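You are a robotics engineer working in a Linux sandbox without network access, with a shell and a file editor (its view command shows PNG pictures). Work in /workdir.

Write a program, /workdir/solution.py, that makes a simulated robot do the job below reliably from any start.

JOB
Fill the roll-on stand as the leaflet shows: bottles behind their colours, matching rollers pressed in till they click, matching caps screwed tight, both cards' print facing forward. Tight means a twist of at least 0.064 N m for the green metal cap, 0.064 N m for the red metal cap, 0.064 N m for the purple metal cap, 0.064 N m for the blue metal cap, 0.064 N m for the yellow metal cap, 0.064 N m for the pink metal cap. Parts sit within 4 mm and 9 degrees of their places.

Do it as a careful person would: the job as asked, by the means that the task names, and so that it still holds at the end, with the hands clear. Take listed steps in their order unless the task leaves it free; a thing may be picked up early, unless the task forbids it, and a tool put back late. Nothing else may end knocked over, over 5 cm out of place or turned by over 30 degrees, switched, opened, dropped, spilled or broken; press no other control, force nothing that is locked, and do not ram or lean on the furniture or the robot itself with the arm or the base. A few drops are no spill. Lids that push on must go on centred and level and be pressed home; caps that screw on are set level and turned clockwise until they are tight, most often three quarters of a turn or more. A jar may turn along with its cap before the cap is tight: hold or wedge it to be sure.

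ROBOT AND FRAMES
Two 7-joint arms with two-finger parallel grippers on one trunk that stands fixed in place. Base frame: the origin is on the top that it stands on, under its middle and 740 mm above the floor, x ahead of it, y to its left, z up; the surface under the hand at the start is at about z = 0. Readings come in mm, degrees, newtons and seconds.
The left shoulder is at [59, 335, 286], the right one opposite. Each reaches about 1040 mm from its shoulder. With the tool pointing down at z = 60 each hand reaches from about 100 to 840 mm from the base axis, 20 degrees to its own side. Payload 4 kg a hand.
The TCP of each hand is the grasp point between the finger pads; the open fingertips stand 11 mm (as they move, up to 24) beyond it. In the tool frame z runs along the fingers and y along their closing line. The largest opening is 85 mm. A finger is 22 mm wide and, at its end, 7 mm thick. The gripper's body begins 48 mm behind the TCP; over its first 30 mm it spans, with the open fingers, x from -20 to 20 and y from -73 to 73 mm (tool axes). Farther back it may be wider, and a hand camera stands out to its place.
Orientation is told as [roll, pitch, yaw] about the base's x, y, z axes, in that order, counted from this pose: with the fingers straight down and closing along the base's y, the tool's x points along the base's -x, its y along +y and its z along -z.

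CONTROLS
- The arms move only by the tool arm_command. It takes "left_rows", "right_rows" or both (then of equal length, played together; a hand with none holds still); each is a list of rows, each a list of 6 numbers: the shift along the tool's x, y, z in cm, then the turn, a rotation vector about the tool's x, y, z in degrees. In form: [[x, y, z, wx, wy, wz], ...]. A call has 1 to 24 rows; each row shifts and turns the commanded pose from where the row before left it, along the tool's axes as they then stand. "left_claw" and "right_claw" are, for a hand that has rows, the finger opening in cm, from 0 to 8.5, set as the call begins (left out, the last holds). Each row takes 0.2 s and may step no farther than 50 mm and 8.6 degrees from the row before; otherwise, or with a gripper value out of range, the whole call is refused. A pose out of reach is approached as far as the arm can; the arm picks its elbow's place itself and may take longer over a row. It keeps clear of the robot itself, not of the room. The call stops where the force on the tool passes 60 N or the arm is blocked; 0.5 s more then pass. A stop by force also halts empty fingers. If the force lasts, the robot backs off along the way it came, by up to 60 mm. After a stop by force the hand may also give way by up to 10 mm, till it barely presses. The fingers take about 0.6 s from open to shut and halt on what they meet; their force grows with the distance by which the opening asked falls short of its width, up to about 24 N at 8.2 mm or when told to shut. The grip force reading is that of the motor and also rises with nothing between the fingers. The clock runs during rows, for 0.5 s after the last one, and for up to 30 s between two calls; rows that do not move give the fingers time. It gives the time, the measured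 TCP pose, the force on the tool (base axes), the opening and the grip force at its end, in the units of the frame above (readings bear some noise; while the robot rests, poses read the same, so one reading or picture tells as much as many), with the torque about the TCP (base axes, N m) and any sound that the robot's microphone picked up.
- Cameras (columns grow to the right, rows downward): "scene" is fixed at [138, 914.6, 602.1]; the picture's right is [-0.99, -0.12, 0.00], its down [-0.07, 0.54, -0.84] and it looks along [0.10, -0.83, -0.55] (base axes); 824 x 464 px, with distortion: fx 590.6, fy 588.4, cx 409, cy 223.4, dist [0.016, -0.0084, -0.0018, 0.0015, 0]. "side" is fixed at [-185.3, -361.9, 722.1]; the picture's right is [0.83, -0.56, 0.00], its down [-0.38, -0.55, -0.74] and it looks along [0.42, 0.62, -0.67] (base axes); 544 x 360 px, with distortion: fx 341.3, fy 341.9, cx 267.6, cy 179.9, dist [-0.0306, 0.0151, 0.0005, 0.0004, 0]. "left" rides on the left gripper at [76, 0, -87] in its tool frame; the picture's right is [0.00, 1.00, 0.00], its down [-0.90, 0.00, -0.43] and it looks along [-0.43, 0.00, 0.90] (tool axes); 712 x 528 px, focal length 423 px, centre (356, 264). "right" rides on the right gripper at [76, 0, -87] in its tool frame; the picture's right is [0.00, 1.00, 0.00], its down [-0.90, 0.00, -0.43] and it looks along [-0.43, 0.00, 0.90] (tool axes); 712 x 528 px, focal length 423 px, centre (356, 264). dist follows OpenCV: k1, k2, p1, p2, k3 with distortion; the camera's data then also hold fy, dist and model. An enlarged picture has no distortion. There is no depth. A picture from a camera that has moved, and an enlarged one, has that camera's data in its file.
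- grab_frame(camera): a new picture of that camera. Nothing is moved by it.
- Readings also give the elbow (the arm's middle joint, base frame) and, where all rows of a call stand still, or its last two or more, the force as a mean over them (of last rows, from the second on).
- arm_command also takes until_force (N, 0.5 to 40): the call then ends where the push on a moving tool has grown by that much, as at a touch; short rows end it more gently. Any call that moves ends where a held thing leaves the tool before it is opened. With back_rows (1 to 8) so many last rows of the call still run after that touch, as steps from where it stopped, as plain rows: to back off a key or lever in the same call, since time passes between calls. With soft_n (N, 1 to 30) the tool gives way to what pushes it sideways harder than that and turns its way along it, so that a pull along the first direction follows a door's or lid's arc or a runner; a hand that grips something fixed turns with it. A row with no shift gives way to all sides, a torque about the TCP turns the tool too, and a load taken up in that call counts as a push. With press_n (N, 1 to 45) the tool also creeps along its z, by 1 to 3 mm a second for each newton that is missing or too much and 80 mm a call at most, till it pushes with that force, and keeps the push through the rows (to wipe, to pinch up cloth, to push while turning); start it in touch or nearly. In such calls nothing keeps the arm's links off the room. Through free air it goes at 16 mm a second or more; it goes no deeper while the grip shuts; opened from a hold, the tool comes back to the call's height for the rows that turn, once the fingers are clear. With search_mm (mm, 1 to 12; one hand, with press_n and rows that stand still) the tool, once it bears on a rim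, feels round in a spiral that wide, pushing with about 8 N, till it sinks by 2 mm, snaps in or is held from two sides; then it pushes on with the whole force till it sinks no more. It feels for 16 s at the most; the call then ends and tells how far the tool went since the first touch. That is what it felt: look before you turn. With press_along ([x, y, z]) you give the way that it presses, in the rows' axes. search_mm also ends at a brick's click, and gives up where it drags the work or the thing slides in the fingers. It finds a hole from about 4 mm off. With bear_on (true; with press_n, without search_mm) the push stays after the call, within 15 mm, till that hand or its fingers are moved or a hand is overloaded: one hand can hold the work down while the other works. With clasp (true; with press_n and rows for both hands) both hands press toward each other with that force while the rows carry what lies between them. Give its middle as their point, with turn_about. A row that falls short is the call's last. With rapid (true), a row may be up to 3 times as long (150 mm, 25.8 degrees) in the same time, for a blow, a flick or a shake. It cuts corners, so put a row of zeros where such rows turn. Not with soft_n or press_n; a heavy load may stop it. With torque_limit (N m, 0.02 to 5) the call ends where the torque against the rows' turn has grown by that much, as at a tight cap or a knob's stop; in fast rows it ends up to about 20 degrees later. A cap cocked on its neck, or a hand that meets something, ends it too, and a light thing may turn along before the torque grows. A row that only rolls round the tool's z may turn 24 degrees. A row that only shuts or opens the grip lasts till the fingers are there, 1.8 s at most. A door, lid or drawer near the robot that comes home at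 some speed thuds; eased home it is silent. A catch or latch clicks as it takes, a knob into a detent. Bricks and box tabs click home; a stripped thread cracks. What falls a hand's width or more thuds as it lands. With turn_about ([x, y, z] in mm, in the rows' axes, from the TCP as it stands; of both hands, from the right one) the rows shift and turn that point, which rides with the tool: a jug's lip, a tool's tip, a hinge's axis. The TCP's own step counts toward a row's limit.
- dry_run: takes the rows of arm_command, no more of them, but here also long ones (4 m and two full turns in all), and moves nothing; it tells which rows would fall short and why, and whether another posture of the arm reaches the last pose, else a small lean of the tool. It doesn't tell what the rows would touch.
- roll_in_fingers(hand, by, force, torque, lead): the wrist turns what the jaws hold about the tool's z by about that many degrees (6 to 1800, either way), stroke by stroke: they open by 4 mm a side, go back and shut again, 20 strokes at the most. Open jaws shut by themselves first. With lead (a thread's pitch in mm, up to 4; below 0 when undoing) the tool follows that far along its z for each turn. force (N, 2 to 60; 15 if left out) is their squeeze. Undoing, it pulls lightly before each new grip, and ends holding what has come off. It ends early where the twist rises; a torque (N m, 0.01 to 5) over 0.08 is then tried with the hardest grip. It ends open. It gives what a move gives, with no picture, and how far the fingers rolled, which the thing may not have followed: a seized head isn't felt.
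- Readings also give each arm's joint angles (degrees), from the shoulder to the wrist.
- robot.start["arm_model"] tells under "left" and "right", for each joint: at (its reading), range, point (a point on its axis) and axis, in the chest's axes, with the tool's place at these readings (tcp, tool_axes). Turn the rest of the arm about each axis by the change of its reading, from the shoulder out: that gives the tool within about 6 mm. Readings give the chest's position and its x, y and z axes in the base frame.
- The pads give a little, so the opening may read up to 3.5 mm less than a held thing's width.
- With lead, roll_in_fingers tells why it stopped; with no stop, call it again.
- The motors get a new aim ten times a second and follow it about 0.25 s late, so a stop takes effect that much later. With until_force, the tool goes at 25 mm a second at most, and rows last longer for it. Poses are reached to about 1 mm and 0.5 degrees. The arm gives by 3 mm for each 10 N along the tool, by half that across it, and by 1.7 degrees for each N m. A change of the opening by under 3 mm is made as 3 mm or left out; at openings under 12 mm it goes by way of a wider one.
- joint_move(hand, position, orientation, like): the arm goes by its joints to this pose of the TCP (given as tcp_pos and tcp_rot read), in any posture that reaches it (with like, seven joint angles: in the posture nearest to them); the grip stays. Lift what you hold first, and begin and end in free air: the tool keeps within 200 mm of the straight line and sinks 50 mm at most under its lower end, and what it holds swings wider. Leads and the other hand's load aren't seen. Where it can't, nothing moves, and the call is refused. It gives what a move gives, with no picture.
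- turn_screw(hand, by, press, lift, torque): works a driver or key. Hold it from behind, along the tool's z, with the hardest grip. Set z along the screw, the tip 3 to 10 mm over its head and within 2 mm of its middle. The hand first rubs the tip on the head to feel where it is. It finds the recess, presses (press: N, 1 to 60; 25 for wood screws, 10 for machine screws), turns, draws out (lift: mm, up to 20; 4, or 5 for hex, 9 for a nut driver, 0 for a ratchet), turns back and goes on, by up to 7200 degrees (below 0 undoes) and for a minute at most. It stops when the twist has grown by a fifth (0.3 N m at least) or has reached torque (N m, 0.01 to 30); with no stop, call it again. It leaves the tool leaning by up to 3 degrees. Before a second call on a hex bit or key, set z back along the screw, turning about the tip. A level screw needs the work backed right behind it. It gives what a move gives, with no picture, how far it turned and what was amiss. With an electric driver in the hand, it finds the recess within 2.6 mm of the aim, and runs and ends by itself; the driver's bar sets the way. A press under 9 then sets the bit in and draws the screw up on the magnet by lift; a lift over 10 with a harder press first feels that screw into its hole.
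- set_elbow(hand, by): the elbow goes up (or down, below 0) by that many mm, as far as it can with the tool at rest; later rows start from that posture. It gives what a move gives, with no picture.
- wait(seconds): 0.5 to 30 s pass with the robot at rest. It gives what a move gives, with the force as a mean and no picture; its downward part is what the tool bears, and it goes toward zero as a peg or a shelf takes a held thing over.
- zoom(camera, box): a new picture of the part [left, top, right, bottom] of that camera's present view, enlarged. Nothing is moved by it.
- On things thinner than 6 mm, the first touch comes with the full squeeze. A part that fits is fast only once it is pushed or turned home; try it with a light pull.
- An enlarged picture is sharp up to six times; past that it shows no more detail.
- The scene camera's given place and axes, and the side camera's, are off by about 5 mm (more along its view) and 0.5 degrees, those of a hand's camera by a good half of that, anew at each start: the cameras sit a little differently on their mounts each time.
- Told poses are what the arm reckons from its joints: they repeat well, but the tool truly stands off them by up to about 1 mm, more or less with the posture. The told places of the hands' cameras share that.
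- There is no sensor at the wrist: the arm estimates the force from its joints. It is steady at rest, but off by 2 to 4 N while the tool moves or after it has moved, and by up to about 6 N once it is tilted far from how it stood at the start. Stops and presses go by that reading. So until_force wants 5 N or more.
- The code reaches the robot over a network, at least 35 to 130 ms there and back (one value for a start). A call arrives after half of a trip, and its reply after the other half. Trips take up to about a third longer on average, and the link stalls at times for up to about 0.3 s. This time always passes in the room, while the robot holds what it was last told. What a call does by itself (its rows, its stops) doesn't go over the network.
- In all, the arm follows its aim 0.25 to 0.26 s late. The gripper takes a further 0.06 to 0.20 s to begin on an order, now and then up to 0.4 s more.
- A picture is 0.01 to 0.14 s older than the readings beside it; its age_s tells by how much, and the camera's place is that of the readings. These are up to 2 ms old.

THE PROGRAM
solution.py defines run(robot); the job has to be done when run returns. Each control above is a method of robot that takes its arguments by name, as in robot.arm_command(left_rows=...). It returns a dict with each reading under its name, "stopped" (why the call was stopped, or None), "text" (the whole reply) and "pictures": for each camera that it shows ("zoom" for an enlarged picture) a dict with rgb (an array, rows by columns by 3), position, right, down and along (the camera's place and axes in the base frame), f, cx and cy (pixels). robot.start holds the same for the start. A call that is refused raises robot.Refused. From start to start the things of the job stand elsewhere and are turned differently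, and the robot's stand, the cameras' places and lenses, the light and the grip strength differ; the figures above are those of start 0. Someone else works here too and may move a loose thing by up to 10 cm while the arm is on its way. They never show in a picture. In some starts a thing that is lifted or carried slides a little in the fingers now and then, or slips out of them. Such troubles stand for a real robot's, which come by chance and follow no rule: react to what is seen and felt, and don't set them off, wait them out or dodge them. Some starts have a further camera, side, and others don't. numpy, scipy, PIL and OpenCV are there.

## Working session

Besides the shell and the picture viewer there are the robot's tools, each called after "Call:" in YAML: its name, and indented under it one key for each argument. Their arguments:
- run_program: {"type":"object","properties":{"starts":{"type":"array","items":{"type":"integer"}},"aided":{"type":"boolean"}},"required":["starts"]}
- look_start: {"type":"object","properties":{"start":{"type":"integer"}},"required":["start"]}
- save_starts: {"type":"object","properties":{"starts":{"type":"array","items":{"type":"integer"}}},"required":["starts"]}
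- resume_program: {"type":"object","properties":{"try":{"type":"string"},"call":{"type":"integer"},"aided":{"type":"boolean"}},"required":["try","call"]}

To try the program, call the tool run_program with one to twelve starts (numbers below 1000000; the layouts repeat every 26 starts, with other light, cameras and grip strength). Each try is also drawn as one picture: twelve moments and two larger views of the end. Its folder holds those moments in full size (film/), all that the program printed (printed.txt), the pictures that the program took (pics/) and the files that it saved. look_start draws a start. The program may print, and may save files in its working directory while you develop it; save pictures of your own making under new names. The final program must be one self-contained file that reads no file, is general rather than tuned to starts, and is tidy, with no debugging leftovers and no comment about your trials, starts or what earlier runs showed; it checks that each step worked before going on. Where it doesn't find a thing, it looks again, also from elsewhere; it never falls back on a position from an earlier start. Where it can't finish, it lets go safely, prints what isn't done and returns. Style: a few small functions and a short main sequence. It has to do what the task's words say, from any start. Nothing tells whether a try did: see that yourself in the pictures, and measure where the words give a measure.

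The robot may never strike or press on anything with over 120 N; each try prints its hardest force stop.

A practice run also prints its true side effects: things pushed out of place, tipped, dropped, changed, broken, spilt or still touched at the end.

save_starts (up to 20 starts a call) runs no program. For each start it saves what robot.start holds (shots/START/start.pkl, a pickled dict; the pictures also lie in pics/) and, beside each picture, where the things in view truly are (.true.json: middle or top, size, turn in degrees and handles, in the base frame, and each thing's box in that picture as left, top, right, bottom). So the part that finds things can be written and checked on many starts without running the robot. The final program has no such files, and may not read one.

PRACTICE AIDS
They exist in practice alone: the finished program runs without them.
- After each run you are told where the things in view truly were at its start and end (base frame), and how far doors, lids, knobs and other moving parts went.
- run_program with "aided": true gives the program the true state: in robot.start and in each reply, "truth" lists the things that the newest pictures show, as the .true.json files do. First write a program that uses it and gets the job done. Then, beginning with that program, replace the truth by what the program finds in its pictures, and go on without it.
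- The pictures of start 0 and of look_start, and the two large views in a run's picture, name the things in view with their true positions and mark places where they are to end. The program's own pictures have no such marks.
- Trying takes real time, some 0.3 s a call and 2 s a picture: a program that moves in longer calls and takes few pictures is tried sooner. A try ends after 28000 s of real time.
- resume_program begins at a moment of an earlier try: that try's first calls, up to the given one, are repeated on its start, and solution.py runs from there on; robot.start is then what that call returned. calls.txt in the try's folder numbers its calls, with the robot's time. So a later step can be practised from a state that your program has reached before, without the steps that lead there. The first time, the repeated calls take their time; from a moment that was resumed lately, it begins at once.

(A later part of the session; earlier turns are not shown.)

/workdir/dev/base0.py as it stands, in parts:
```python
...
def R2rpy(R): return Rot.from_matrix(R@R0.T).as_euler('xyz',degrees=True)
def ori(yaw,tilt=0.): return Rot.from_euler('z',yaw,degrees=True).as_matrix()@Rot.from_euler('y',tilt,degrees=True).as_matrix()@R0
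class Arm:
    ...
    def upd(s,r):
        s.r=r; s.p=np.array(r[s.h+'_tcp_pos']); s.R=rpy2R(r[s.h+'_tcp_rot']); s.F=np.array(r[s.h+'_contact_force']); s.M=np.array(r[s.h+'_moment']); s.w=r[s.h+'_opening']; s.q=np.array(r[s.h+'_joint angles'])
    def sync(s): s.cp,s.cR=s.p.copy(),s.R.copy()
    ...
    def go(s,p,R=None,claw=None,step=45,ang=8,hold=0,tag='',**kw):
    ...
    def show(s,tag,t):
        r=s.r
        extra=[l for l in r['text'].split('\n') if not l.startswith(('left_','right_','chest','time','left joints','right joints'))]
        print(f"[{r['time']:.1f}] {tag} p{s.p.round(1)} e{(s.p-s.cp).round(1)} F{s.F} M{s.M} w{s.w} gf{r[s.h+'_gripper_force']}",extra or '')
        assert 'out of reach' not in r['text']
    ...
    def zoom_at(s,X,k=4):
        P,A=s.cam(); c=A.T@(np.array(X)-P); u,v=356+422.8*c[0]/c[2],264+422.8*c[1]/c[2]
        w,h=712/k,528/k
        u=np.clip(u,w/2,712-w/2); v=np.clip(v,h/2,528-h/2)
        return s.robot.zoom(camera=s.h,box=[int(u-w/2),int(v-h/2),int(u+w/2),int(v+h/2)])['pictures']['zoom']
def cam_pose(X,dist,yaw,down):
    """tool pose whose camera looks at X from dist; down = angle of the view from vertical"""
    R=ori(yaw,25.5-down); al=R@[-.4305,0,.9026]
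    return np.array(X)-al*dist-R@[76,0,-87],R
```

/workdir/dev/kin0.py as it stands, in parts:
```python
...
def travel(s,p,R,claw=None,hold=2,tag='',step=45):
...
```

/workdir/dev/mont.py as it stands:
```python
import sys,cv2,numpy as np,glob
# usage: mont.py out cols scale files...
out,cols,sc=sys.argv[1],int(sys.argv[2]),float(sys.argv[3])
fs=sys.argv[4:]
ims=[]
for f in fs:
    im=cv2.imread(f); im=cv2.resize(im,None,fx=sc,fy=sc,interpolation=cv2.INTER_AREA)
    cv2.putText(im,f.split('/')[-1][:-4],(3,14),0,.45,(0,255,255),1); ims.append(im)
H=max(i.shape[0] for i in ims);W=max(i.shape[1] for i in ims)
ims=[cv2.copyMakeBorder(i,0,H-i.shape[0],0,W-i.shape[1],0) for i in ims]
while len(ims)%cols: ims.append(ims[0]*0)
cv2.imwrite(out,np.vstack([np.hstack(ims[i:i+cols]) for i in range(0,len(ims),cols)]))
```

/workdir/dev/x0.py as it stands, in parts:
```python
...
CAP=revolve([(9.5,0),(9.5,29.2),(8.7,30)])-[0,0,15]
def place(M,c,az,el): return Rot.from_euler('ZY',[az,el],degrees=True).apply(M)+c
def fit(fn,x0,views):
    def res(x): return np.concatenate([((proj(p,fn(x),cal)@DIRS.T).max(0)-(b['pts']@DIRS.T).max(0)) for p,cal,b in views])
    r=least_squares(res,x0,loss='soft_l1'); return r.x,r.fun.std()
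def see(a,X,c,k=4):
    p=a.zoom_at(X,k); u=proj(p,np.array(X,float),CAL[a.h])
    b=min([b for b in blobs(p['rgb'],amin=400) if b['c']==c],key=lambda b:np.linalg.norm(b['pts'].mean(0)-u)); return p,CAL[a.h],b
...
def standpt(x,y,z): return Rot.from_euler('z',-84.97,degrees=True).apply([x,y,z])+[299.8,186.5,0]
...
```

Call:
run_program:
  starts: [0]

```text
start 0: the program crashed; ended at 45 s after 27 calls; force stops 0; side effects: none; picture: runs/015_start0/film.png
truly, at the start (base frame, mm): roll-on stand middle [299.0, 186.0, 16.0], turned -85.0 degrees; green roll-on bottle middle [444.0, 232.0, 34.0], turned -99.0 degrees; red roll-on bottle middle [182.0, 394.0, 34.0], turned -90.0 degrees; purple roll-on bottle middle [240.0, 381.0, 34.0], turned -67.0 degrees; blue roll-on bottle middle [202.0, 451.0, 34.0], turned -83.0 degrees; yellow roll-on bottle middle [129.0, 276.0, 34.0], turned -122.0 degrees; pink roll-on bottle middle [271.0, 429.0, 34.0], turned -86.0 degrees; header card middle [414.0, 400.0, 80.0], turned -95.0 degrees; price card middle [380.0, 403.0, 32.0], turned -95.0 degrees; green roller insert middle [329.0, 337.0, 6.0], turned -130.0 degrees; red roller insert middle [399.0, -119.0, 6.0], turned -135.0 degrees; purple roller insert middle [176.0, 186.0, 6.0], turned 22.0 degrees; blue roller insert middle [196.0, 259.0, 6.0], turned 119.0 degrees; yellow roller insert middle [170.0, -166.0, 6.0], turned 79.0 degrees; pink roller insert middle [106.0, 96.0, 6.0], turned 86.0 degrees; green metal cap middle [167.0, -15.0, 15.0], turned -94.0 degrees
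truly, at the end (base frame, mm): roll-on stand middle [299.0, 186.0, 16.0], turned -85.0 degrees; green roll-on bottle middle [444.0, 232.0, 34.0], turned -99.0 degrees; red roll-on bottle middle [182.0, 394.0, 34.0], turned -90.0 degrees; purple roll-on bottle middle [329.0, 141.0, 42.0], turned -85.0 degrees; blue roll-on bottle middle [202.0, 451.0, 34.0], turned -83.0 degrees; yellow roll-on bottle middle [129.0, 276.0, 34.0], turned -122.0 degrees; pink roll-on bottle middle [271.0, 429.0, 34.0], turned -86.0 degrees; header card middle [414.0, 400.0, 80.0], turned -95.0 degrees; price card middle [380.0, 403.0, 32.0], turned -95.0 degrees; green roller insert middle [329.0, 337.0, 6.0], turned -130.0 degrees; red roller insert middle [399.0, -119.0, 6.0], turned -135.0 degrees; purple roller insert middle [329.0, 141.0, 80.0], turned -79.0 degrees; blue roller insert middle [196.0, 259.0, 6.0], turned 119.0 degrees; yellow roller insert middle [170.0, -166.0, 6.0], turned 79.0 degrees; pink roller insert middle [106.0, 96.0, 6.0], turned 86.0 degrees; green metal cap middle [167.0, -15.0, 15.0], turned -94.0 degrees
0.0 gf23.8 ["stopped in row 1 (right hand): the force on the tool changed by as much as was asked; the commanded pose now lies on the row's line, as far along as the tool got"]
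[20.7]  p[329.6 136.6  67.5] e[0. 0. 0.] F[-1.4 -1.4 -0.1] M[ 0.14 -0.28 -0.07] w31.8 gf0.0 
[21.7]  p[330.  136.9 147.4] e[ 0.4  0.3 -0.1] F[-0.6  0.  -2.2] M[-0.02 -0.11 -0.25] w31.8 gf0.1 
[23.5]  p[193.7 144.6  88.2] e[0.4 1.3 0.2] F[-1.9 -2.7 -0.9] M[ 0.38 -0.32 -0.35] w25.9 gf0.1 
[26.2]  p[146.4 151.9  87.9] e[ 0.   1.2 -0.1] F[-1.2 -0.7 -1.6] M[ 0.25 -0.26 -0.12] w25.9 gf0.1 
roller [175.96 187.06   5.22 -67.84] 1.4473270356869101
[28.9]  p[181.5 175.4  85.9] e[0.6 0.5 0.6] F[-2.9 -1.9 -3.7] M[ 0.64 -0.13 -0.38] w25.9 gf0.1 
[30.3]  p[181.1 175.8  25.3] e[ 0.2  0.9 -0. ] F[-1.4 -0.6 -1.5] M[ 0.12  0.06 -0.19] w25.9 gf0.1 
[32.4] grip p[181.1 175.8  25.2] e[ 0.2  0.9 -0.1] F[-1.3 -0.6 -1.7] M[ 0.13  0.08 -0.17] w12.6 gf24.2 
[33.6]  p[181.2 175.6 155.6] e[0.3 0.7 0.3] F[-3.8 -2.4 -3.6] M[ 0.64 -0.08 -0.37] w12.6 gf23.7 
[40.0]  p[348.9 143.7 141.8] e[-0.  -0.1 -0.5] F[-3.7 -1.4  0.1] M[ 0.27 -0.25 -0.21] w12.6 gf24.0 
[41.2]  p[349.6 144.  101.4] e[ 0.7  0.2 -0.9] F[-2.5 -2.1  0.1] M[ 0.45  0.03 -0.16] w12.6 gf24.0 
[42.9] in p[349.8 144.4  91.2] e[ 0.9  0.6 10.9] F[-1.6 -1.6  1.5] M[ 0.39 -0.13 -0.07] w12.6 gf23.5 ["stopped in row 6 (right hand): the force on the tool changed by as much as was asked; the commanded pose now lies on the row's line, as far along as the tool got"]
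centre z 78.90433658853696
[44.5]  p[349.9 144.3  91.1] e[ 0.1 -0.1 -0.1] F[-1.3 -1.6  0.3] M[ 0.4  -0.15 -0.1 ] w24.1 gf0.1 
[45.3]  p[359.1 145.2 102.3] e[-18.6  -3.9 -17.2] F[-1.6 -2.3  1.3] M[ 0.4 -0.2 -0.2] w24.1 gf0.0 ['right hand out of reach, approached as far as the arm can: row 1 (row 1: joint 6 at its end (1 is at the shoulder); short by 25.0 mm and 0.0 degrees)']
Traceback (most recent call last):
  File "solution.py", line 176, in run
    A.go(A.cp,claw=24,hold=3); A.go(A.cp-A.cR[:,2]*40); A.zoom_at(K+[0,0,80],6)
                               ~~~~^^^^^^^^^^^^^^^^^^^
  File "solution.py", line 32, in go
    s.show(tag,t)
    ~~~~~~^^^^^^^
  File "solution.py", line 39, in show
    assert 'out of reach' not in r['text']
           ^^^^^^^^^^^^^^^^^^^^^^^^^^^^^^^
AssertionError
```

```bash
cd /workdir; tail -3 runs/015_start0/calls.txt; cat > dev/e10.py <<'E'
def run(robot):
    L,A=Arm(robot,'left'),Arm(robot,'right'); K=standpt(48,26,0)
    A.go(A.cp+[0,0,30]); 
    A.travel(K+[0,0,135],ori(-120),claw=0); A.zoom_at(K+[0,0,80],6); A.go(K+[0,0,118],hold=2)
    for z in np.arange(116,84,-2.):
        A.go(K+[0,0,z],hold=2,tag=f'tip {z-24}')
        if A.F[2]>32: break
    A.go(K+[0,0,135]); A.zoom_at(K+[0,0,80],6)
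    X=np.array([260,42,15.]); V=[]
    A.travel(X+[0,0,150],ori(-150),claw=36)
    A.travel(*cam_pose(X,200,-150,20)); V.append(see(A,X,'purple',5))
    A.travel(*cam_pose(X,200,-90,20)); V.append(see(A,X,'purple',5))
    x,e=fit(lambda x:place(CAP,x[:3],0,0),X,V); print('cap',x,e)
    A.travel([x[0],x[1],100],ori(-90)); A.go([x[0],x[1],35],hold=2); A.go(A.cp,claw=0,hold=4,tag='grip'); A.zoom_at(X,3)
    A.go([x[0],x[1],150]); A.travel(K+[0,0,150],ori(-40)); A.go(K+[0,0,112],hold=2,tag='over')
    A.go(K+[0,0,75],until_force=5,tag='touch'); print('cap bottom',A.p[2]-35,A.q); A.zoom_at(K+[0,0,80],4)
E
cat dev/base0.py dev/kin0.py dev/vis0.py dev/x0.py dev/e10.py > solution.py
```

```text
25 42.9 s arm_command
26 44.5 s arm_command
27 45.3 s arm_command
```

Call:
resume_program:
  try: "015_start0"
  call: 27

```text
start 0: the program ran to its end; ended at 84 s after 34 calls; force stops 0; side effects: rollon cap purple is still touched; picture: runs/016_start0/film.png
truly, at the start (base frame, mm): roll-on stand middle [299.0, 186.0, 16.0], turned -85.0 degrees; green roll-on bottle middle [444.0, 232.0, 34.0], turned -99.0 degrees; red roll-on bottle middle [182.0, 394.0, 34.0], turned -90.0 degrees; purple roll-on bottle middle [240.0, 381.0, 34.0], turned -67.0 degrees; blue roll-on bottle middle [202.0, 451.0, 34.0], turned -83.0 degrees; yellow roll-on bottle middle [129.0, 276.0, 34.0], turned -122.0 degrees; pink roll-on bottle middle [271.0, 429.0, 34.0], turned -86.0 degrees; header card middle [414.0, 400.0, 80.0], turned -95.0 degrees; price card middle [380.0, 403.0, 32.0], turned -95.0 degrees; green roller insert middle [329.0, 337.0, 6.0], turned -130.0 degrees; red roller insert middle [399.0, -119.0, 6.0], turned -135.0 degrees; purple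 roller insert middle [176.0, 186.0, 6.0], turned 22.0 degrees; blue roller insert middle [196.0, 259.0, 6.0], turned 119.0 degrees; yellow roller insert middle [170.0, -166.0, 6.0], turned 79.0 degrees; pink roller insert middle [106.0, 96.0, 6.0], turned 86.0 degrees; green metal cap middle [167.0, -15.0, 15.0], turned -94.0 degrees
truly, at the end (base frame, mm): roll-on stand middle [300.0, 186.0, 16.0], turned -85.0 degrees; green roll-on bottle middle [444.0, 232.0, 34.0], turned -99.0 degrees; red roll-on bottle middle [182.0, 394.0, 34.0], turned -90.0 degrees; purple roll-on bottle middle [330.0, 140.0, 42.0], turned -85.0 degrees; blue roll-on bottle middle [202.0, 451.0, 34.0], turned -83.0 degrees; yellow roll-on bottle middle [129.0, 276.0, 34.0], turned -122.0 degrees; pink roll-on bottle middle [271.0, 429.0, 34.0], turned -86.0 degrees; header card middle [414.0, 400.0, 80.0], turned -95.0 degrees; price card middle [380.0, 403.0, 32.0], turned -95.0 degrees; green roller insert middle [329.0, 337.0, 6.0], turned -130.0 degrees; red roller insert middle [399.0, -119.0, 6.0], turned -135.0 degrees; purple roller insert middle [330.0, 140.0, 78.0], turned -79.0 degrees; blue roller insert middle [196.0, 259.0, 6.0], turned 119.0 degrees; yellow roller insert middle [170.0, -166.0, 6.0], turned 79.0 degrees; pink roller insert middle [106.0, 96.0, 6.0], turned 86.0 degrees; green metal cap middle [167.0, -15.0, 15.0], turned -94.0 degrees
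7 -0.7  5.3] M[ 0.11 -0.33 -0.02] w0.0 gf14.5 
[56.1] tip 84.0 p[330.9 141.8 113. ] e[1.  0.8 5. ] F[-1.7 -1.   7.9] M[ 0.14 -0.34 -0.11] w0.0 gf14.7 
[57.2] tip 82.0 p[330.9 142.1 112.9] e[1.  1.1 6.9] F[-1.7 -1.6 11. ] M[ 0.18 -0.33 -0.09] w0.0 gf14.6 
[58.4] tip 80.0 p[331.2 141.9 112. ] e[1.3 0.9 8. ] F[-2.4 -2.3 13.3] M[ 0.02 -0.24 -0.15] w0.0 gf13.9 ['heard: snap']
[59.5] tip 78.0 p[331.5 142.4 112. ] e[ 1.6  1.4 10. ] F[-2.6 -2.8 16.1] M[ 0.   -0.29 -0.19] w0.0 gf13.8 
[60.6] tip 76.0 p[332.  142.8 112. ] e[ 2.1  1.8 12. ] F[-2.9 -3.1 19.1] M[ 0.03 -0.25 -0.17] w0.0 gf13.6 
[61.8] tip 74.0 p[331.9 143.2 112. ] e[ 2.   2.2 14. ] F[-2.9 -3.4 22.1] M[ 0.   -0.28 -0.21] w0.0 gf14.2 
[62.9] tip 72.0 p[332.2 143.5 112. ] e[ 2.3  2.5 16. ] F[-2.9 -3.6 25.3] M[-0.04 -0.21 -0.22] w0.0 gf14.7 
[64.1] tip 70.0 p[332.5 143.9 112. ] e[ 2.6  2.9 18. ] F[-3.3 -4.1 28.4] M[-0.04 -0.21 -0.23] w0.0 gf14.1 
[65.2] tip 68.0 p[332.3 145.1 112.1] e[ 2.4  4.1 20.1] F[-3.8 -4.5 31.3] M[-0.07 -0.22 -0.25] w0.0 gf14.5 
[66.3] tip 66.0 p[331.9 145.5 112. ] e[ 2.   4.5 22. ] F[-3.5 -4.2 34. ] M[-0.11 -0.2  -0.25] w0.0 gf14.3 
[67.2]  p[330.1 140.5 135.4] e[ 0.2 -0.5  0.4] F[-0.3  0.4 -0.5] M[-0.04 -0.23 -0.01] w0.0 gf18.7 
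[69.0]  p[260.7  41.8 165. ] e[ 0.7 -0.2  0. ] F[-2.1 -0.2  0.3] M[-0.12 -0.45 -0.12] w35.9 gf0.0 
[70.4]  p[261.5  42.3 109.1] e[ 0.6 -0.2  0. ] F[-2.7 -1.8  0.7] M[ 0.32 -0.42 -0.16] w35.9 gf0.0 
[73.1]  p[260.4  42.8 108.3] e[ 0.4 -0.3 -0.8] F[-0.9 -0.6 -1.8] M[ 0.18 -0.27 -0.09] w35.9 gf0.0 
cap [259.03  42.44  14.72] 24.73390147098909
[74.4]  p[259.2  42.3  99.5] e[ 0.2 -0.1 -0.5] F[-1.3 -2.5 -0.1] M[ 0.4  -0.21 -0.13] w35.9 gf0.1 
[75.7]  p[258.9  42.6  34.5] e[-0.1  0.2 -0.5] F[-0.6  1.   0.6] M[-0.07 -0.2  -0.13] w35.9 gf0.0 
[77.7] grip p[258.9  42.6  34.5] e[-0.1  0.2 -0.5] F[-0.6  1.   0.6] M[-0.07 -0.18 -0.13] w18.5 gf24.3 
[78.8]  p[259.3  41.6 149. ] e[ 0.3 -0.8 -1. ] F[-1.2 -1.3 -1.9] M[ 0.21 -0.23 -0.17] w18.5 gf23.9 
[81.0]  p[330.5 140.4 149.6] e[ 0.6 -0.6 -0.4] F[-0.2 -1.  -1.2] M[ 0.11 -0.13 -0.14] w18.5 gf23.8 
[82.1] over p[329.7 140.9 111.6] e[-0.2 -0.1 -0.4] F[-1.6 -0.9 -0.3] M[ 0.12 -0.35  0.01] w18.5 gf24.1 
[83.5] touch p[330.2 140.5 102.9] e[ 0.3 -0.5 27.9] F[-1.1 -1.4 -0.4] M[ 0.18 -0.01 -0.14] w18.5 gf23.4 ["stopped in row 1 (right hand): the force on the tool changed by as much as was asked; the commanded pose now lies on the row's line, as far along as the tool got"]
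cap bottom 67.9 [ 36.   51.9 -46.3  81.4  39.6  63.5  50.7]
```

```bash
cd /workdir; tail -2 runs/016_start0/calls.txt; cat > dev/e11.py <<'E'
def run(robot):
    L,A=Arm(robot,'left'),Arm(robot,'right'); K=standpt(48,26,0)
    A.zoom_at(K+[0,0,50],2)
    for i in range(2):
        r=robot.roll_in_fingers(hand='right',by=720,force=15,torque=0.1,lead=2.3); A.upd(r); A.sync(); A.show('roll',0); print(A.q, R2rpy(A.R))
        A.zoom_at(K+[0,0,50],2)
    A.go(A.cp+[0,0,60],claw=36); A.zoom_at(K+[0,0,50],3)
E
cat dev/base0.py dev/kin0.py dev/vis0.py dev/x0.py dev/e11.py > solution.py
```

```text
60 83.5 s arm_command
61 83.6 s zoom
```

Call:
resume_program:
  try: "016_start0"
  call: 60

```text
start 0: the program ran to its end; ended at 144 s after 7 calls; force stops 0; side effects: none; picture: runs/017_start0/film.png
truly, at the start (base frame, mm): roll-on stand middle [299.0, 186.0, 16.0], turned -85.0 degrees; green roll-on bottle middle [444.0, 232.0, 34.0], turned -99.0 degrees; red roll-on bottle middle [182.0, 394.0, 34.0], turned -90.0 degrees; purple roll-on bottle middle [240.0, 381.0, 34.0], turned -67.0 degrees; blue roll-on bottle middle [202.0, 451.0, 34.0], turned -83.0 degrees; yellow roll-on bottle middle [129.0, 276.0, 34.0], turned -122.0 degrees; pink roll-on bottle middle [271.0, 429.0, 34.0], turned -86.0 degrees; header card middle [414.0, 400.0, 80.0], turned -95.0 degrees; price card middle [380.0, 403.0, 32.0], turned -95.0 degrees; green roller insert middle [329.0, 337.0, 6.0], turned -130.0 degrees; red roller insert middle [399.0, -119.0, 6.0], turned -135.0 degrees; purple roller insert middle [176.0, 186.0, 6.0], turned 22.0 degrees; blue roller insert middle [196.0, 259.0, 6.0], turned 119.0 degrees; yellow roller insert middle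 [170.0, -166.0, 6.0], turned 79.0 degrees; pink roller insert middle [106.0, 96.0, 6.0], turned 86.0 degrees; green metal cap middle [167.0, -15.0, 15.0], turned -94.0 degrees
truly, at the end (base frame, mm): roll-on stand middle [300.0, 186.0, 16.0], turned -86.0 degrees; green roll-on bottle middle [444.0, 232.0, 34.0], turned -99.0 degrees; red roll-on bottle middle [182.0, 394.0, 34.0], turned -90.0 degrees; purple roll-on bottle middle [329.0, 140.0, 42.0], turned -89.0 degrees; blue roll-on bottle middle [202.0, 451.0, 34.0], turned -83.0 degrees; yellow roll-on bottle middle [129.0, 276.0, 34.0], turned -122.0 degrees; pink roll-on bottle middle [271.0, 429.0, 34.0], turned -86.0 degrees; header card middle [414.0, 400.0, 80.0], turned -95.0 degrees; price card middle [380.0, 403.0, 32.0], turned -95.0 degrees; green roller insert middle [329.0, 337.0, 6.0], turned -130.0 degrees; red roller insert middle [399.0, -119.0, 6.0], turned -135.0 degrees; purple roller insert middle [329.0, 140.0, 78.0], turned -83.0 degrees; blue roller insert middle [196.0, 259.0, 6.0], turned 119.0 degrees; yellow roller insert middle [170.0, -166.0, 6.0], turned 79.0 degrees; pink roller insert middle [106.0, 96.0, 6.0], turned 86.0 degrees; green metal cap middle [167.0, -15.0, 15.0], turned -94.0 degrees
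[131.7] roll p[330.8 139.8  99.2] e[0. 0. 0.] F[ 0.6 -0.4  0.2] M[0.14 0.03 0.04] w28.5 gf0.1 ['fingers rolled: 720.0', 'strokes: 5']
[ 66.4  43.3  11.7  83.  -10.3  54.9 -92.3] [  0.2  -0.4 139.5]
[142.9] roll p[330.7 139.6  99. ] e[0. 0. 0.] F[ 0.6 -2.9 -0.5] M[ 0.42  0.18 -0.2 ] w28.5 gf0.1 ['fingers rolled: 2.0', 'strokes: 2', 'stopped: the twist at the wrist rose to the torque asked for']
[  68.1   43.4   14.8   83.4  -13.    54.8 -102. ] [  0.1  -0.5 127.7]
[144.0]  p[330.5 139.5 159.4] e[-0.2 -0.1  0.4] F[-0.5 -2.2 -1.8] M[ 0.38 -0.15 -0.11] w36.3 gf0.1
```

```bash
cd /workdir; ls runs/017_start0 runs/017_start0/pics; cat runs/017_start0/calls.txt | tail -8; python3 dev/mont.py dev/v.png 2 0.8 $(ls runs/017_start0/pics/*zoom*.png | tail -4)
```

```text
runs/017_start0:
calls.txt
film
film.png
pics
printed.txt
solution.py

runs/017_start0/pics:
076_zoom.json
076_zoom.png
079_zoom.json
079_zoom.png
082_zoom.json
082_zoom.png
084_zoom.json
084_zoom.png
60 83.5 s arm_command
61 83.6 s zoom
62 131.7 s roll_in_fingers
63 131.7 s zoom
64 142.9 s roll_in_fingers
65 142.9 s zoom
66 144.0 s arm_command
67 144.1 s zoom
```

View /workdir/dev/v.png

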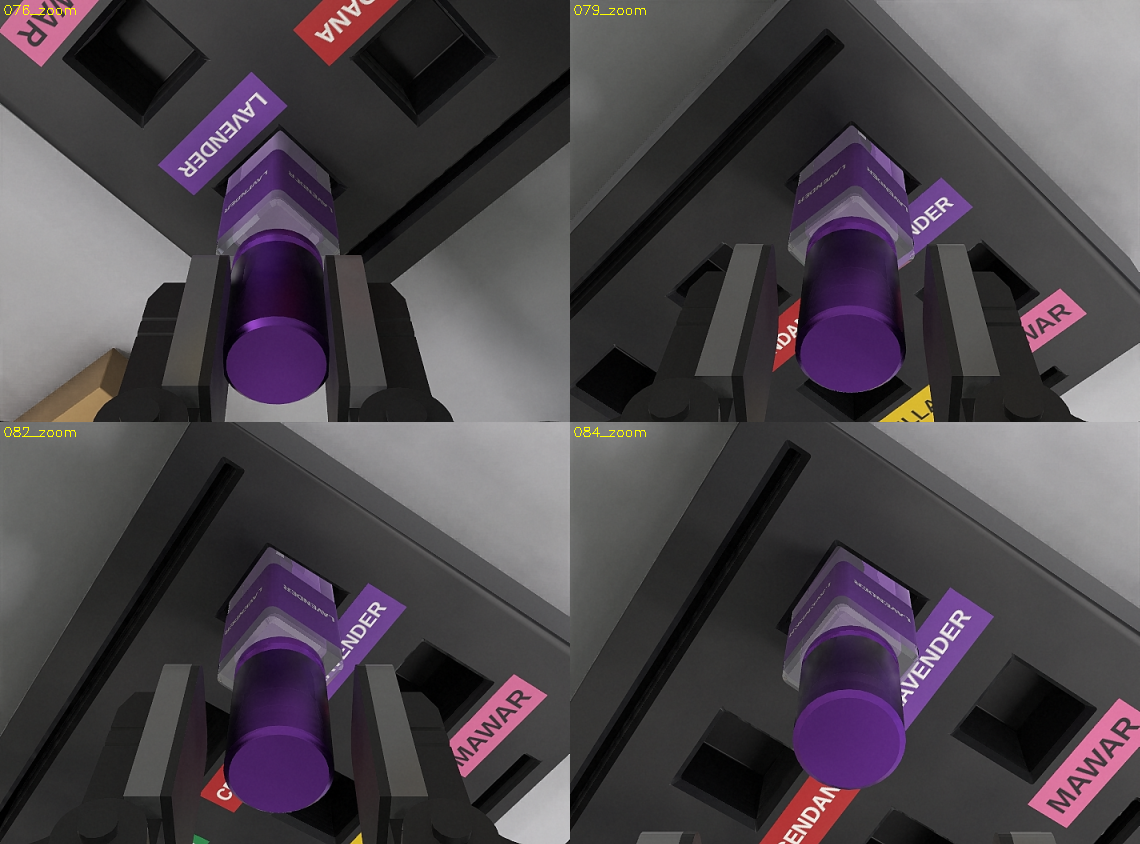

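```bash
cd /workdir; cat > dev/e12.py <<'E'
def tr(A,robot,K):
    r=robot.zoom(camera='right',box=[178,200,534,464]); T={t['name']:t for t in r['truth']} if isinstance(r['truth'],list) else r['truth']
    print('   ',{k[:14]:(v['centre'],v['yaw'],v['tilt']) for k,v in T.items() if 'purple' in k or 'stand' in k})
def run(robot):
    L,A=Arm(robot,'left'),Arm(robot,'right'); K=standpt(48,26,0)
    tr(A,robot,K)
    for i in range(8):
        r=robot.arm_command(right_rows=[[0,0,.0095,0,0,15]]*8+[[0]*6],torque_limit=0.07); A.upd(r); A.sync(); A.show('turn',0); print('   ',A.q[[2,6]], R2rpy(A.R)); tr(A,robot,K)
        if r['stopped']: break
        r=robot.arm_command(right_rows=[[0]*6],right_claw=2.8)
        r=robot.arm_command(right_rows=[[0,0,0,0,0,-24]]*5+[[0]*6])
        r=robot.arm_command(right_rows=[[0]*6],right_claw=0); A.upd(r); A.sync(); A.show('regrip',0)
    for tq in (.07,.07,.1,.13):
        r=robot.arm_command(right_rows=[[0,0,0,0,0,2]]*15,torque_limit=tq); A.upd(r); A.sync(); A.show('slow',0); print('   ',A.q[[2,6]], R2rpy(A.R)); tr(A,robot,K)
    A.go(A.cp,claw=36,hold=2);A.go(A.cp+[0,0,60]); tr(A,robot,K)
E
cat dev/base0.py dev/kin0.py dev/vis0.py dev/x0.py dev/e12.py > solution.py
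```

```text
(no output)
```

Call:
resume_program:
  try: "016_start0"
  call: 60
  aided: true

```text
start 0: the program ran to its end; ended at 98 s after 14 calls; force stops 0; side effects: none; picture: runs/018_start0/film.png
truly, at the start (base frame, mm): roll-on stand middle [299.0, 186.0, 16.0], turned -85.0 degrees; green roll-on bottle middle [444.0, 232.0, 34.0], turned -99.0 degrees; red roll-on bottle middle [182.0, 394.0, 34.0], turned -90.0 degrees; purple roll-on bottle middle [240.0, 381.0, 34.0], turned -67.0 degrees; blue roll-on bottle middle [202.0, 451.0, 34.0], turned -83.0 degrees; yellow roll-on bottle middle [129.0, 276.0, 34.0], turned -122.0 degrees; pink roll-on bottle middle [271.0, 429.0, 34.0], turned -86.0 degrees; header card middle [414.0, 400.0, 80.0], turned -95.0 degrees; price card middle [380.0, 403.0, 32.0], turned -95.0 degrees; green roller insert middle [329.0, 337.0, 6.0], turned -130.0 degrees; red roller insert middle [399.0, -119.0, 6.0], turned -135.0 degrees; purple roller insert middle [176.0, 186.0, 6.0], turned 22.0 degrees; blue roller insert middle [196.0, 259.0, 6.0], turned 119.0 degrees; yellow roller insert middle [170.0, -166.0, 6.0], turned 79.0 degrees; pink roller insert middle [106.0, 96.0, 6.0], turned 86.0 degrees; green metal cap middle [167.0, -15.0, 15.0], turned -94.0 degrees
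truly, at the end (base frame, mm): roll-on stand middle [299.0, 186.0, 16.0], turned -85.0 degrees; green roll-on bottle middle [444.0, 232.0, 34.0], turned -99.0 degrees; red roll-on bottle middle [182.0, 394.0, 34.0], turned -90.0 degrees; purple roll-on bottle middle [330.0, 141.0, 42.0], turned -89.0 degrees; blue roll-on bottle middle [202.0, 451.0, 34.0], turned -83.0 degrees; yellow roll-on bottle middle [129.0, 276.0, 34.0], turned -122.0 degrees; pink roll-on bottle middle [271.0, 429.0, 34.0], turned -86.0 degrees; header card middle [414.0, 400.0, 80.0], turned -95.0 degrees; price card middle [380.0, 403.0, 32.0], turned -95.0 degrees; green roller insert middle [329.0, 337.0, 6.0], turned -130.0 degrees; red roller insert middle [399.0, -119.0, 6.0], turned -135.0 degrees; blue roller insert middle [196.0, 259.0, 6.0], turned 119.0 degrees; yellow roller insert middle [170.0, -166.0, 6.0], turned 79.0 degrees; pink roller insert middle [106.0, 96.0, 6.0], turned 86.0 degrees; green metal cap middle [167.0, -15.0, 15.0], turned -94.0 degrees; red metal cap middle [308.0, -6.0, 9.0], turned -175.0 degrees
    {'roll-on stand': ([300.0, 186.0, 16.0], -85.0, 0), 'purple roll-on': ([330.0, 140.0, 42.0], -85.0, 0)}
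[84.9] turn p[330.2 141.  102.7] e[0. 0. 0.] F[-2.2 -1.2  0.4] M[-0.03 -0.45 -0.19] w18.5 gf23.9 ['stopped in row 3 (right hand): the torque grew by the amount asked; the commanded pose is now the measured one']
    [-23.3  33. ] [ -0.1   0.1 -72.3]
    {'roll-on stand': ([299.0, 186.0, 16.0], -85.0, 0), 'purple roll-on': ([330.0, 140.0, 42.0], -85.0, 0)}
[86.0] slow p[330.6 140.9 102.6] e[0. 0. 0.] F[-2.5  0.7  0.6] M[-0.07 -0.5   0.01] w18.5 gf23.7 ['stopped in row 3 (right hand): the torque grew by the amount asked; the commanded pose is now the measured one']
    [-22.8  31.3] [ -0.2   0.2 -74.4]
    {'roll-on stand': ([299.0, 186.0, 16.0], -85.0, 0), 'purple roll-on': ([330.0, 141.0, 42.0], -87.0, 0)}
[89.6] slow p[330.8 140.7 102.5] e[0. 0. 0.] F[-1.7 -0.7 -1.7] M[ 0.14 -0.44 -0.19] w18.5 gf23.4 
    [-15.2   6.5] [  -0.4    0.2 -104.3]
    {'roll-on stand': ([299.0, 186.0, 16.0], -85.0, 0), 'purple roll-on': ([330.0, 141.0, 42.0], -89.0, 0)}
[91.8] slow p[330.8 140.6 102.5] e[0. 0. 0.] F[-0.9 -0.2 -0.3] M[ 0.1  -0.28  0.06] w18.5 gf23.7 ['stopped in row 6 (right hand): the torque grew by the amount asked; the commanded pose is now the measured one']
    [-12.9  -1.2] [  -0.4    0.2 -113.5]
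    {'roll-on stand': ([299.0, 186.0, 16.0], -85.0, 0), 'purple roll-on': ([330.0, 141.0, 42.0], -88.0, 0)}
[95.3] slow p[330.9 140.4 102.3] e[0. 0. 0.] F[ 0.6 -0.8 -1.1] M[ 0.12 -0.05 -0.08] w18.5 gf23.8 
    [ -5.1 -26.1] [  -0.5    0.1 -143.5]
    {'roll-on stand': ([299.0, 186.0, 16.0], -85.0, 0), 'purple roll-on': ([330.0, 141.0, 42.0], -89.0, 0)}
[96.7]  p[330.9 140.3 102.5] e[ 0.  -0.1  0.2] F[ 0.4 -0.6 -0.9] M[ 0.11 -0.05 -0.08] w35.5 gf0.1 
[97.7]  p[331.3 141.2 162.6] e[0.4 0.8 0.3] F[-1.5  0.7 -2.7] M[-0.06 -0.23 -0.31] w35.5 gf0.1 
    {'roll-on stand': ([299.0, 186.0, 16.0], -85.0, 0), 'purple roll-on': ([330.0, 141.0, 42.0], -89.0, 0)}
```

```bash
cd /workdir; cut -c1-260 runs/018_start0/printed.txt | head -50
```

```text
    {'roll-on stand': ([300.0, 186.0, 16.0], -85.0, 0), 'purple roll-on': ([330.0, 140.0, 42.0], -85.0, 0)}
[84.9] turn p[330.2 141.  102.7] e[0. 0. 0.] F[-2.2 -1.2  0.4] M[-0.03 -0.45 -0.19] w18.5 gf23.9 ['stopped in row 3 (right hand): the torque grew by the amount asked; the commanded pose is now the measured one']
    [-23.3  33. ] [ -0.1   0.1 -72.3]
    {'roll-on stand': ([299.0, 186.0, 16.0], -85.0, 0), 'purple roll-on': ([330.0, 140.0, 42.0], -85.0, 0)}
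[86.0] slow p[330.6 140.9 102.6] e[0. 0. 0.] F[-2.5  0.7  0.6] M[-0.07 -0.5   0.01] w18.5 gf23.7 ['stopped in row 3 (right hand): the torque grew by the amount asked; the commanded pose is now the measured one']
    [-22.8  31.3] [ -0.2   0.2 -74.4]
    {'roll-on stand': ([299.0, 186.0, 16.0], -85.0, 0), 'purple roll-on': ([330.0, 141.0, 42.0], -87.0, 0)}
[89.6] slow p[330.8 140.7 102.5] e[0. 0. 0.] F[-1.7 -0.7 -1.7] M[ 0.14 -0.44 -0.19] w18.5 gf23.4 
    [-15.2   6.5] [  -0.4    0.2 -104.3]
    {'roll-on stand': ([299.0, 186.0, 16.0], -85.0, 0), 'purple roll-on': ([330.0, 141.0, 42.0], -89.0, 0)}
[91.8] slow p[330.8 140.6 102.5] e[0. 0. 0.] F[-0.9 -0.2 -0.3] M[ 0.1  -0.28  0.06] w18.5 gf23.7 ['stopped in row 6 (right hand): the torque grew by the amount asked; the commanded pose is now the measured one']
    [-12.9  -1.2] [  -0.4    0.2 -113.5]
    {'roll-on stand': ([299.0, 186.0, 16.0], -85.0, 0), 'purple roll-on': ([330.0, 141.0, 42.0], -88.0, 0)}
[95.3] slow p[330.9 140.4 102.3] e[0. 0. 0.] F[ 0.6 -0.8 -1.1] M[ 0.12 -0.05 -0.08] w18.5 gf23.8 
    [ -5.1 -26.1] [  -0.5    0.1 -143.5]
    {'roll-on stand': ([299.0, 186.0, 16.0], -85.0, 0), 'purple roll-on': ([330.0, 141.0, 42.0], -89.0, 0)}
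[96.7]  p[330.9 140.3 102.5] e[ 0.  -0.1  0.2] F[ 0.4 -0.6 -0.9] M[ 0.11 -0.05 -0.08] w35.5 gf0.1 
[97.7]  p[331.3 141.2 162.6] e[0.4 0.8 0.3] F[-1.5  0.7 -2.7] M[-0.06 -0.23 -0.31] w35.5 gf0.1 
    {'roll-on stand': ([299.0, 186.0, 16.0], -85.0, 0), 'purple roll-on': ([330.0, 141.0, 42.0], -89.0, 0)}
```

```bash
cd /workdir; for r in 011 012 013; do echo == $r; grep -n "touch\|cap " runs/${r}_start0/printed.txt | cut -c1-160; done; grep -c . runs/01[123]_start0/calls.txt
```

```text
== 011
== 012
10:cap [167.09 -14.6   14.26] 27.554689314318566
17:[122.3] touch p[322.3 237.2 103. ] e[ 0.8  0.6 28. ] F[-0.6 -0.3  2.5] M[ 0.09 -0.15 -0.18] w18.5 gf23.6 ["stopped in row 1 (right hand): the force on the to
18:cap bottom 68.0
== 013
runs/011_start0/calls.txt:82
runs/012_start0/calls.txt:125
runs/013_start0/calls.txt:53
```

```bash
cd /workdir; grep -n "122.3\|122.4" runs/012_start0/calls.txt; sed -n 17,40p runs/012_start0/printed.txt | cut -c1-200
cat > dev/e13.py <<'E'
def tr(A,robot,K):
    r=robot.zoom(camera='right',box=[178,200,534,464]); T={t['name']:t for t in r['truth']} if isinstance(r['truth'],list) else r['truth']
    print('   ',{k[:14]:(v['centre'],v['yaw'],v['tilt']) for k,v in T.items() if 'green' in k or 'stand' in k})
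def run(robot):
    L,A=Arm(robot,'left'),Arm(robot,'right'); K=standpt(-48,26,0)
    tr(A,robot,K)
    for i in range(10):
        r=robot.roll_in_fingers(hand='right',by=100,force=15,torque=0.1,lead=2.3); A.upd(r); A.sync(); A.show('roll',0); print('   ',A.q[[2,6]], R2rpy(A.R)); tr(A,robot,K)
        if 'rose' in r['text']: break
    for tq in (.1,.14,.2,.3):
        r=robot.roll_in_fingers(hand='right',by=60,force=15,torque=tq,lead=2.3); A.upd(r); A.sync(); A.show(f'roll {tq}',0); print('   ',A.q[[2,6]], R2rpy(A.R)); tr(A,robot,K)
    print({k:v for k,v in r.items() if not k.startswith(('left','right','chest','truth','text'))})
E
cat dev/base0.py dev/kin0.py dev/vis0.py dev/x0.py dev/e13.py > solution.py
```

```text
102:102 122.3 s arm_command
103:103 122.3 s zoom
[122.3] touch p[322.3 237.2 103. ] e[ 0.8  0.6 28. ] F[-0.6 -0.3  2.5] M[ 0.09 -0.15 -0.18] w18.5 gf23.6 ["stopped in row 1 (right hand): the force on the tool changed by as much as was asked; the com
cap bottom 68.0
[123.9] turn 20 p[322.3 237.1 102.9] e[ 0.  -0.1 -0.1] F[-0.9 -2.6  4.4] M[ 0.22 -0.18  0.03] w18.5 gf23.7 
[125.4] turn 40 p[322.2 237.3 102.7] e[-0.1  0.1 -0.2] F[ 1.6 -0.1  3.6] M[ 0.    0.16 -0.02] w18.5 gf24.1 
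[127.0] turn 60 p[322.3 237.3 102.6] e[ 0.   0.1 -0.1] F[-0.8 -0.9  5.8] M[ 0.14 -0.02 -0.18] w18.5 gf24.1 
[128.5] turn 80 p[322.4 237.4 102.5] e[ 0.1  0.2 -0.1] F[ 0.1 -0.2  6.4] M[ 0.04 -0.32  0.02] w18.5 gf23.6 
[130.1] turn 100 p[322.1 237.  102.2] e[-0.2 -0.2 -0.3] F[-2.2 -1.2  5.1] M[ 0.09 -0.26 -0.13] w18.5 gf24.4 
[131.6] turn 120 p[322.1 237.  102.1] e[-0.2 -0.2 -0.1] F[-1.8  0.   4.6] M[-0.14 -0.31 -0.23] w18.5 gf23.7 
[133.2] turn 140 p[321.9 237.1 102. ] e[-0.4 -0.1 -0.1] F[-1.5 -1.6  5. ] M[ 0.2  -0.41 -0.16] w18.5 gf24.3 
[134.7] turn 160 p[321.9 237.1 101.9] e[-0.4 -0.1 -0.1] F[-1.7 -1.3  5.9] M[ 0.17 -0.33 -0.11] w18.5 gf23.9 
[136.2] turn 180 p[322.  236.9 101.8] e[-0.3 -0.3 -0.1] F[-0.1 -0.5  5.1] M[ 0.16 -0.22 -0.17] w18.5 gf23.9 
[137.8] turn 200 p[322.  236.8 101.7] e[-0.3 -0.4 -0.1] F[-0.4 -1.5  4.4] M[ 0.28 -0.17 -0.09] w18.5 gf23.4 
[139.4] turn 220 p[321.4 236.5 101.7] e[-0.9 -0.7  0. ] F[-2.5 -1.9  3.8] M[ 0.04 -0.32 -0.19] w18.5 gf24.2 
[140.2] turn 240 p[321.7 236.1 100.3] e[-0.6 -1.1 -1.4] F[-2.1 -1.5  1.1] M[-0.01 -0.45 -0.18] w18.1 gf24.3 ['right hand out of reach, approached as far as the arm can: row 1 (row 1: joint 7 at its en
[141.0] turn 260 p[321.4 236.4  99.8] e[-0.9 -0.8 -0.5] F[-2.5 -2.  -0.2] M[-0.06 -0.43 -0.15] w18.1 gf23.9 ['right hand out of reach, approached as far as the arm can: row 1 (row 1: joint 7 at its en
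[141.7] turn 280 p[321.4 236.4  99.8] e[-0.9 -0.8  0. ] F[-2.5 -2.1 -0.4] M[-0.05 -0.43 -0.16] w18.1 gf23.6 ['right hand out of reach, approached as far as the arm can: row 1 (row 1: joint 7 at its en
[142.4] turn 300 p[321.7 236.6 100.4] e[-0.6 -0.6  0.6] F[-1.8 -0.3 -0.7] M[ 0.   -0.44 -0.19] w18.1 gf24.2 ['right hand out of reach, approached as far as the arm can: row 1 (row 1: joint 7 at its en
[143.2] turn 320 p[321.7 236.6 100.6] e[-0.6 -0.6  0.2] F[-1.7 -0.4 -0.6] M[ 0.01 -0.45 -0.18] w18.1 gf23.4 ['right hand out of reach, approached as far as the arm can: row 1 (row 1: joint 7 at its en
[144.0] turn 340 p[321.7 236.6 100.6] e[-0.6 -0.6  0. ] F[-1.6 -0.3 -0.6] M[-0.01 -0.42 -0.19] w18.1 gf24.0 ['right hand out of reach, approached as far as the arm can: row 1 (row 1: joint 7 at its en
[144.7] turn 360 p[321.7 236.6 100.6] e[-0.6 -0.6  0. ] F[-1.7 -0.4 -0.5] M[ 0.01 -0.43 -0.19] w18.1 gf23.5 ['right hand out of reach, approached as far as the arm can: row 1 (row 1: joint 7 at its en
```

Call:
resume_program:
  try: "012_start0"
  call: 102
  aided: true

```text
start 0: the program ran to its end; ended at 311 s after 25 calls; force stops 0; side effects: none; picture: runs/019_start0/film.png
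truly, at the start (base frame, mm): roll-on stand middle [299.0, 186.0, 16.0], turned -85.0 degrees; green roll-on bottle middle [444.0, 232.0, 34.0], turned -99.0 degrees; red roll-on bottle middle [182.0, 394.0, 34.0], turned -90.0 degrees; purple roll-on bottle middle [240.0, 381.0, 34.0], turned -67.0 degrees; blue roll-on bottle middle [202.0, 451.0, 34.0], turned -83.0 degrees; yellow roll-on bottle middle [129.0, 276.0, 34.0], turned -122.0 degrees; pink roll-on bottle middle [271.0, 429.0, 34.0], turned -86.0 degrees; header card middle [414.0, 400.0, 80.0], turned -95.0 degrees; price card middle [380.0, 403.0, 32.0], turned -95.0 degrees; green roller insert middle [329.0, 337.0, 6.0], turned -130.0 degrees; red roller insert middle [399.0, -119.0, 6.0], turned -135.0 degrees; purple roller insert middle [176.0, 186.0, 6.0], turned 22.0 degrees; blue roller insert middle [196.0, 259.0, 6.0], turned 119.0 degrees; yellow roller insert middle [170.0, -166.0, 6.0], turned 79.0 degrees; pink roller insert middle [106.0, 96.0, 6.0], turned 86.0 degrees; green metal cap middle [167.0, -15.0, 15.0], turned -94.0 degrees
truly, at the end (base frame, mm): roll-on stand middle [318.0, 290.0, 16.0], turned 120.0 degrees; green roll-on bottle middle [320.0, 235.0, 42.0], turned 116.0 degrees; red roll-on bottle middle [182.0, 394.0, 34.0], turned -90.0 degrees; purple roll-on bottle middle [240.0, 384.0, 34.0], turned -64.0 degrees; blue roll-on bottle middle [202.0, 451.0, 34.0], turned -83.0 degrees; yellow roll-on bottle middle [129.0, 276.0, 34.0], turned -122.0 degrees; pink roll-on bottle middle [271.0, 429.0, 34.0], turned -86.0 degrees; header card middle [426.0, 402.0, 80.0], turned -87.0 degrees; price card middle [392.0, 400.0, 32.0], turned -87.0 degrees; green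 roller insert middle [361.0, 372.0, 6.0], turned -138.0 degrees; red roller insert middle [320.0, 236.0, 78.0], turned 84.0 degrees; purple roller insert middle [159.0, 205.0, 6.0], turned 8.0 degrees; blue roller insert middle [167.0, 304.0, 6.0], turned -57.0 degrees; yellow roller insert middle [170.0, -166.0, 6.0], turned 79.0 degrees; pink roller insert middle [106.0, 96.0, 6.0], turned 86.0 degrees; green metal cap middle [320.0, 235.0, 80.0], turned 105.0 degrees
 2']
    [  23.6 -133.5] [ -1.1  -0.3 100. ]
    {'roll-on stand': ([299.0, 186.0, 16.0], -85.0, 0), 'green roll-on ': ([320.0, 236.0, 42.0], -89.0, 0), 'green roller i': ([329.0, 337.0, 6.0], -130.0, 90), 'green metal ca': ([320.0, 236.0, 80.0], -70.0, 0)}
[250.8] roll p[320.8 235.7  99.9] e[0. 0. 0.] F[-1.1 -0.7 -0.2] M[ 0.12 -0.43 -0.08] w28.9 gf0.1 ['fingers rolled: 12.0', 'strokes: 2', 'stopped: the twist at the wrist rose to the torque asked for']
    [  28.8 -154.5] [-0.8 -0.5 76.3]
    {'roll-on stand': ([299.0, 186.0, 16.0], -85.0, 0), 'green roll-on ': ([321.0, 236.0, 42.0], -88.0, 0), 'green roller i': ([329.0, 337.0, 6.0], -130.0, 90), 'green metal ca': ([321.0, 236.0, 80.0], -96.0, 0)}
[268.7] roll 0.1 p[320.9 235.5 100.1] e[0. 0. 0.] F[-1.7 -1.5 -0.4] M[ 0.45 -0.28 -0.09] w28.5 gf0.1 ['fingers rolled: 18.0', 'strokes: 2', 'stopped: the twist at the wrist rose to the torque asked for']
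    [  20.5 -123.8] [ -0.5   0.2 111.1]
    {'roll-on stand': ([291.0, 189.0, 16.0], -95.0, 0), 'green roll-on ': ([321.0, 235.0, 42.0], -96.0, 0), 'green roller i': ([329.0, 337.0, 6.0], -130.0, 90), 'green metal ca': ([321.0, 235.0, 80.0], -106.0, 0)}
[284.8] roll 0.14 p[321.9 235.1 100. ] e[0. 0. 0.] F[-0.3 -0.4  0.4] M[-0.05 -0.12 -0.22] w28.5 gf0.1 ['fingers rolled: 45.0', 'strokes: 2', 'stopped: the twist at the wrist rose to the torque asked for']
    [  22.  -131.7] [  0.    0.2 102.2]
    {'roll-on stand': ([268.0, 221.0, 16.0], -137.0, 0), 'green roll-on ': ([321.0, 235.0, 42.0], -141.0, 0), 'green roller i': ([329.0, 337.0, 6.0], -130.0, 90), 'green metal ca': ([321.0, 235.0, 80.0], -152.0, 0)}
[298.6] roll 0.2 p[321.5 235.2 100.1] e[0. 0. 0.] F[-1.2 -1.4  1.1] M[ 0.4  -0.21 -0.13] w28.9 gf0.1 ['fingers rolled: 60.0', 'strokes: 2']
    [  21.4 -130.7] [  0.1   0.3 103.5]
    {'roll-on stand': ([281.0, 272.0, 16.0], 165.0, 0), 'green roll-on ': ([321.0, 235.0, 42.0], 160.0, 0), 'green roller i': ([335.0, 343.0, 6.0], -130.0, 90), 'green metal ca': ([321.0, 235.0, 80.0], 150.0, 0)}
[311.3] roll 0.3 p[321.4 235.3  99.9] e[0. 0. 0.] F[-1.1 -0.9  0. ] M[ 0.18 -0.21 -0.11] w28.5 gf0.1 ['fingers rolled: 60.0', 'strokes: 2']
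    [  20.8 -130.1] [  0.4   0.4 104.4]
    {'roll-on stand': ([318.0, 290.0, 16.0], 120.0, 0), 'green roll-on ': ([320.0, 235.0, 42.0], 116.0, 0), 'green roller i': ([361.0, 372.0, 6.0], -138.0, 90), 'green metal ca': ([320.0, 235.0, 80.0], 105.0, 0)}
{'stopped': None, 'time': 311.3, 'fingers rolled': 60.0, 'strokes': 2, 'pictures': {}}
```

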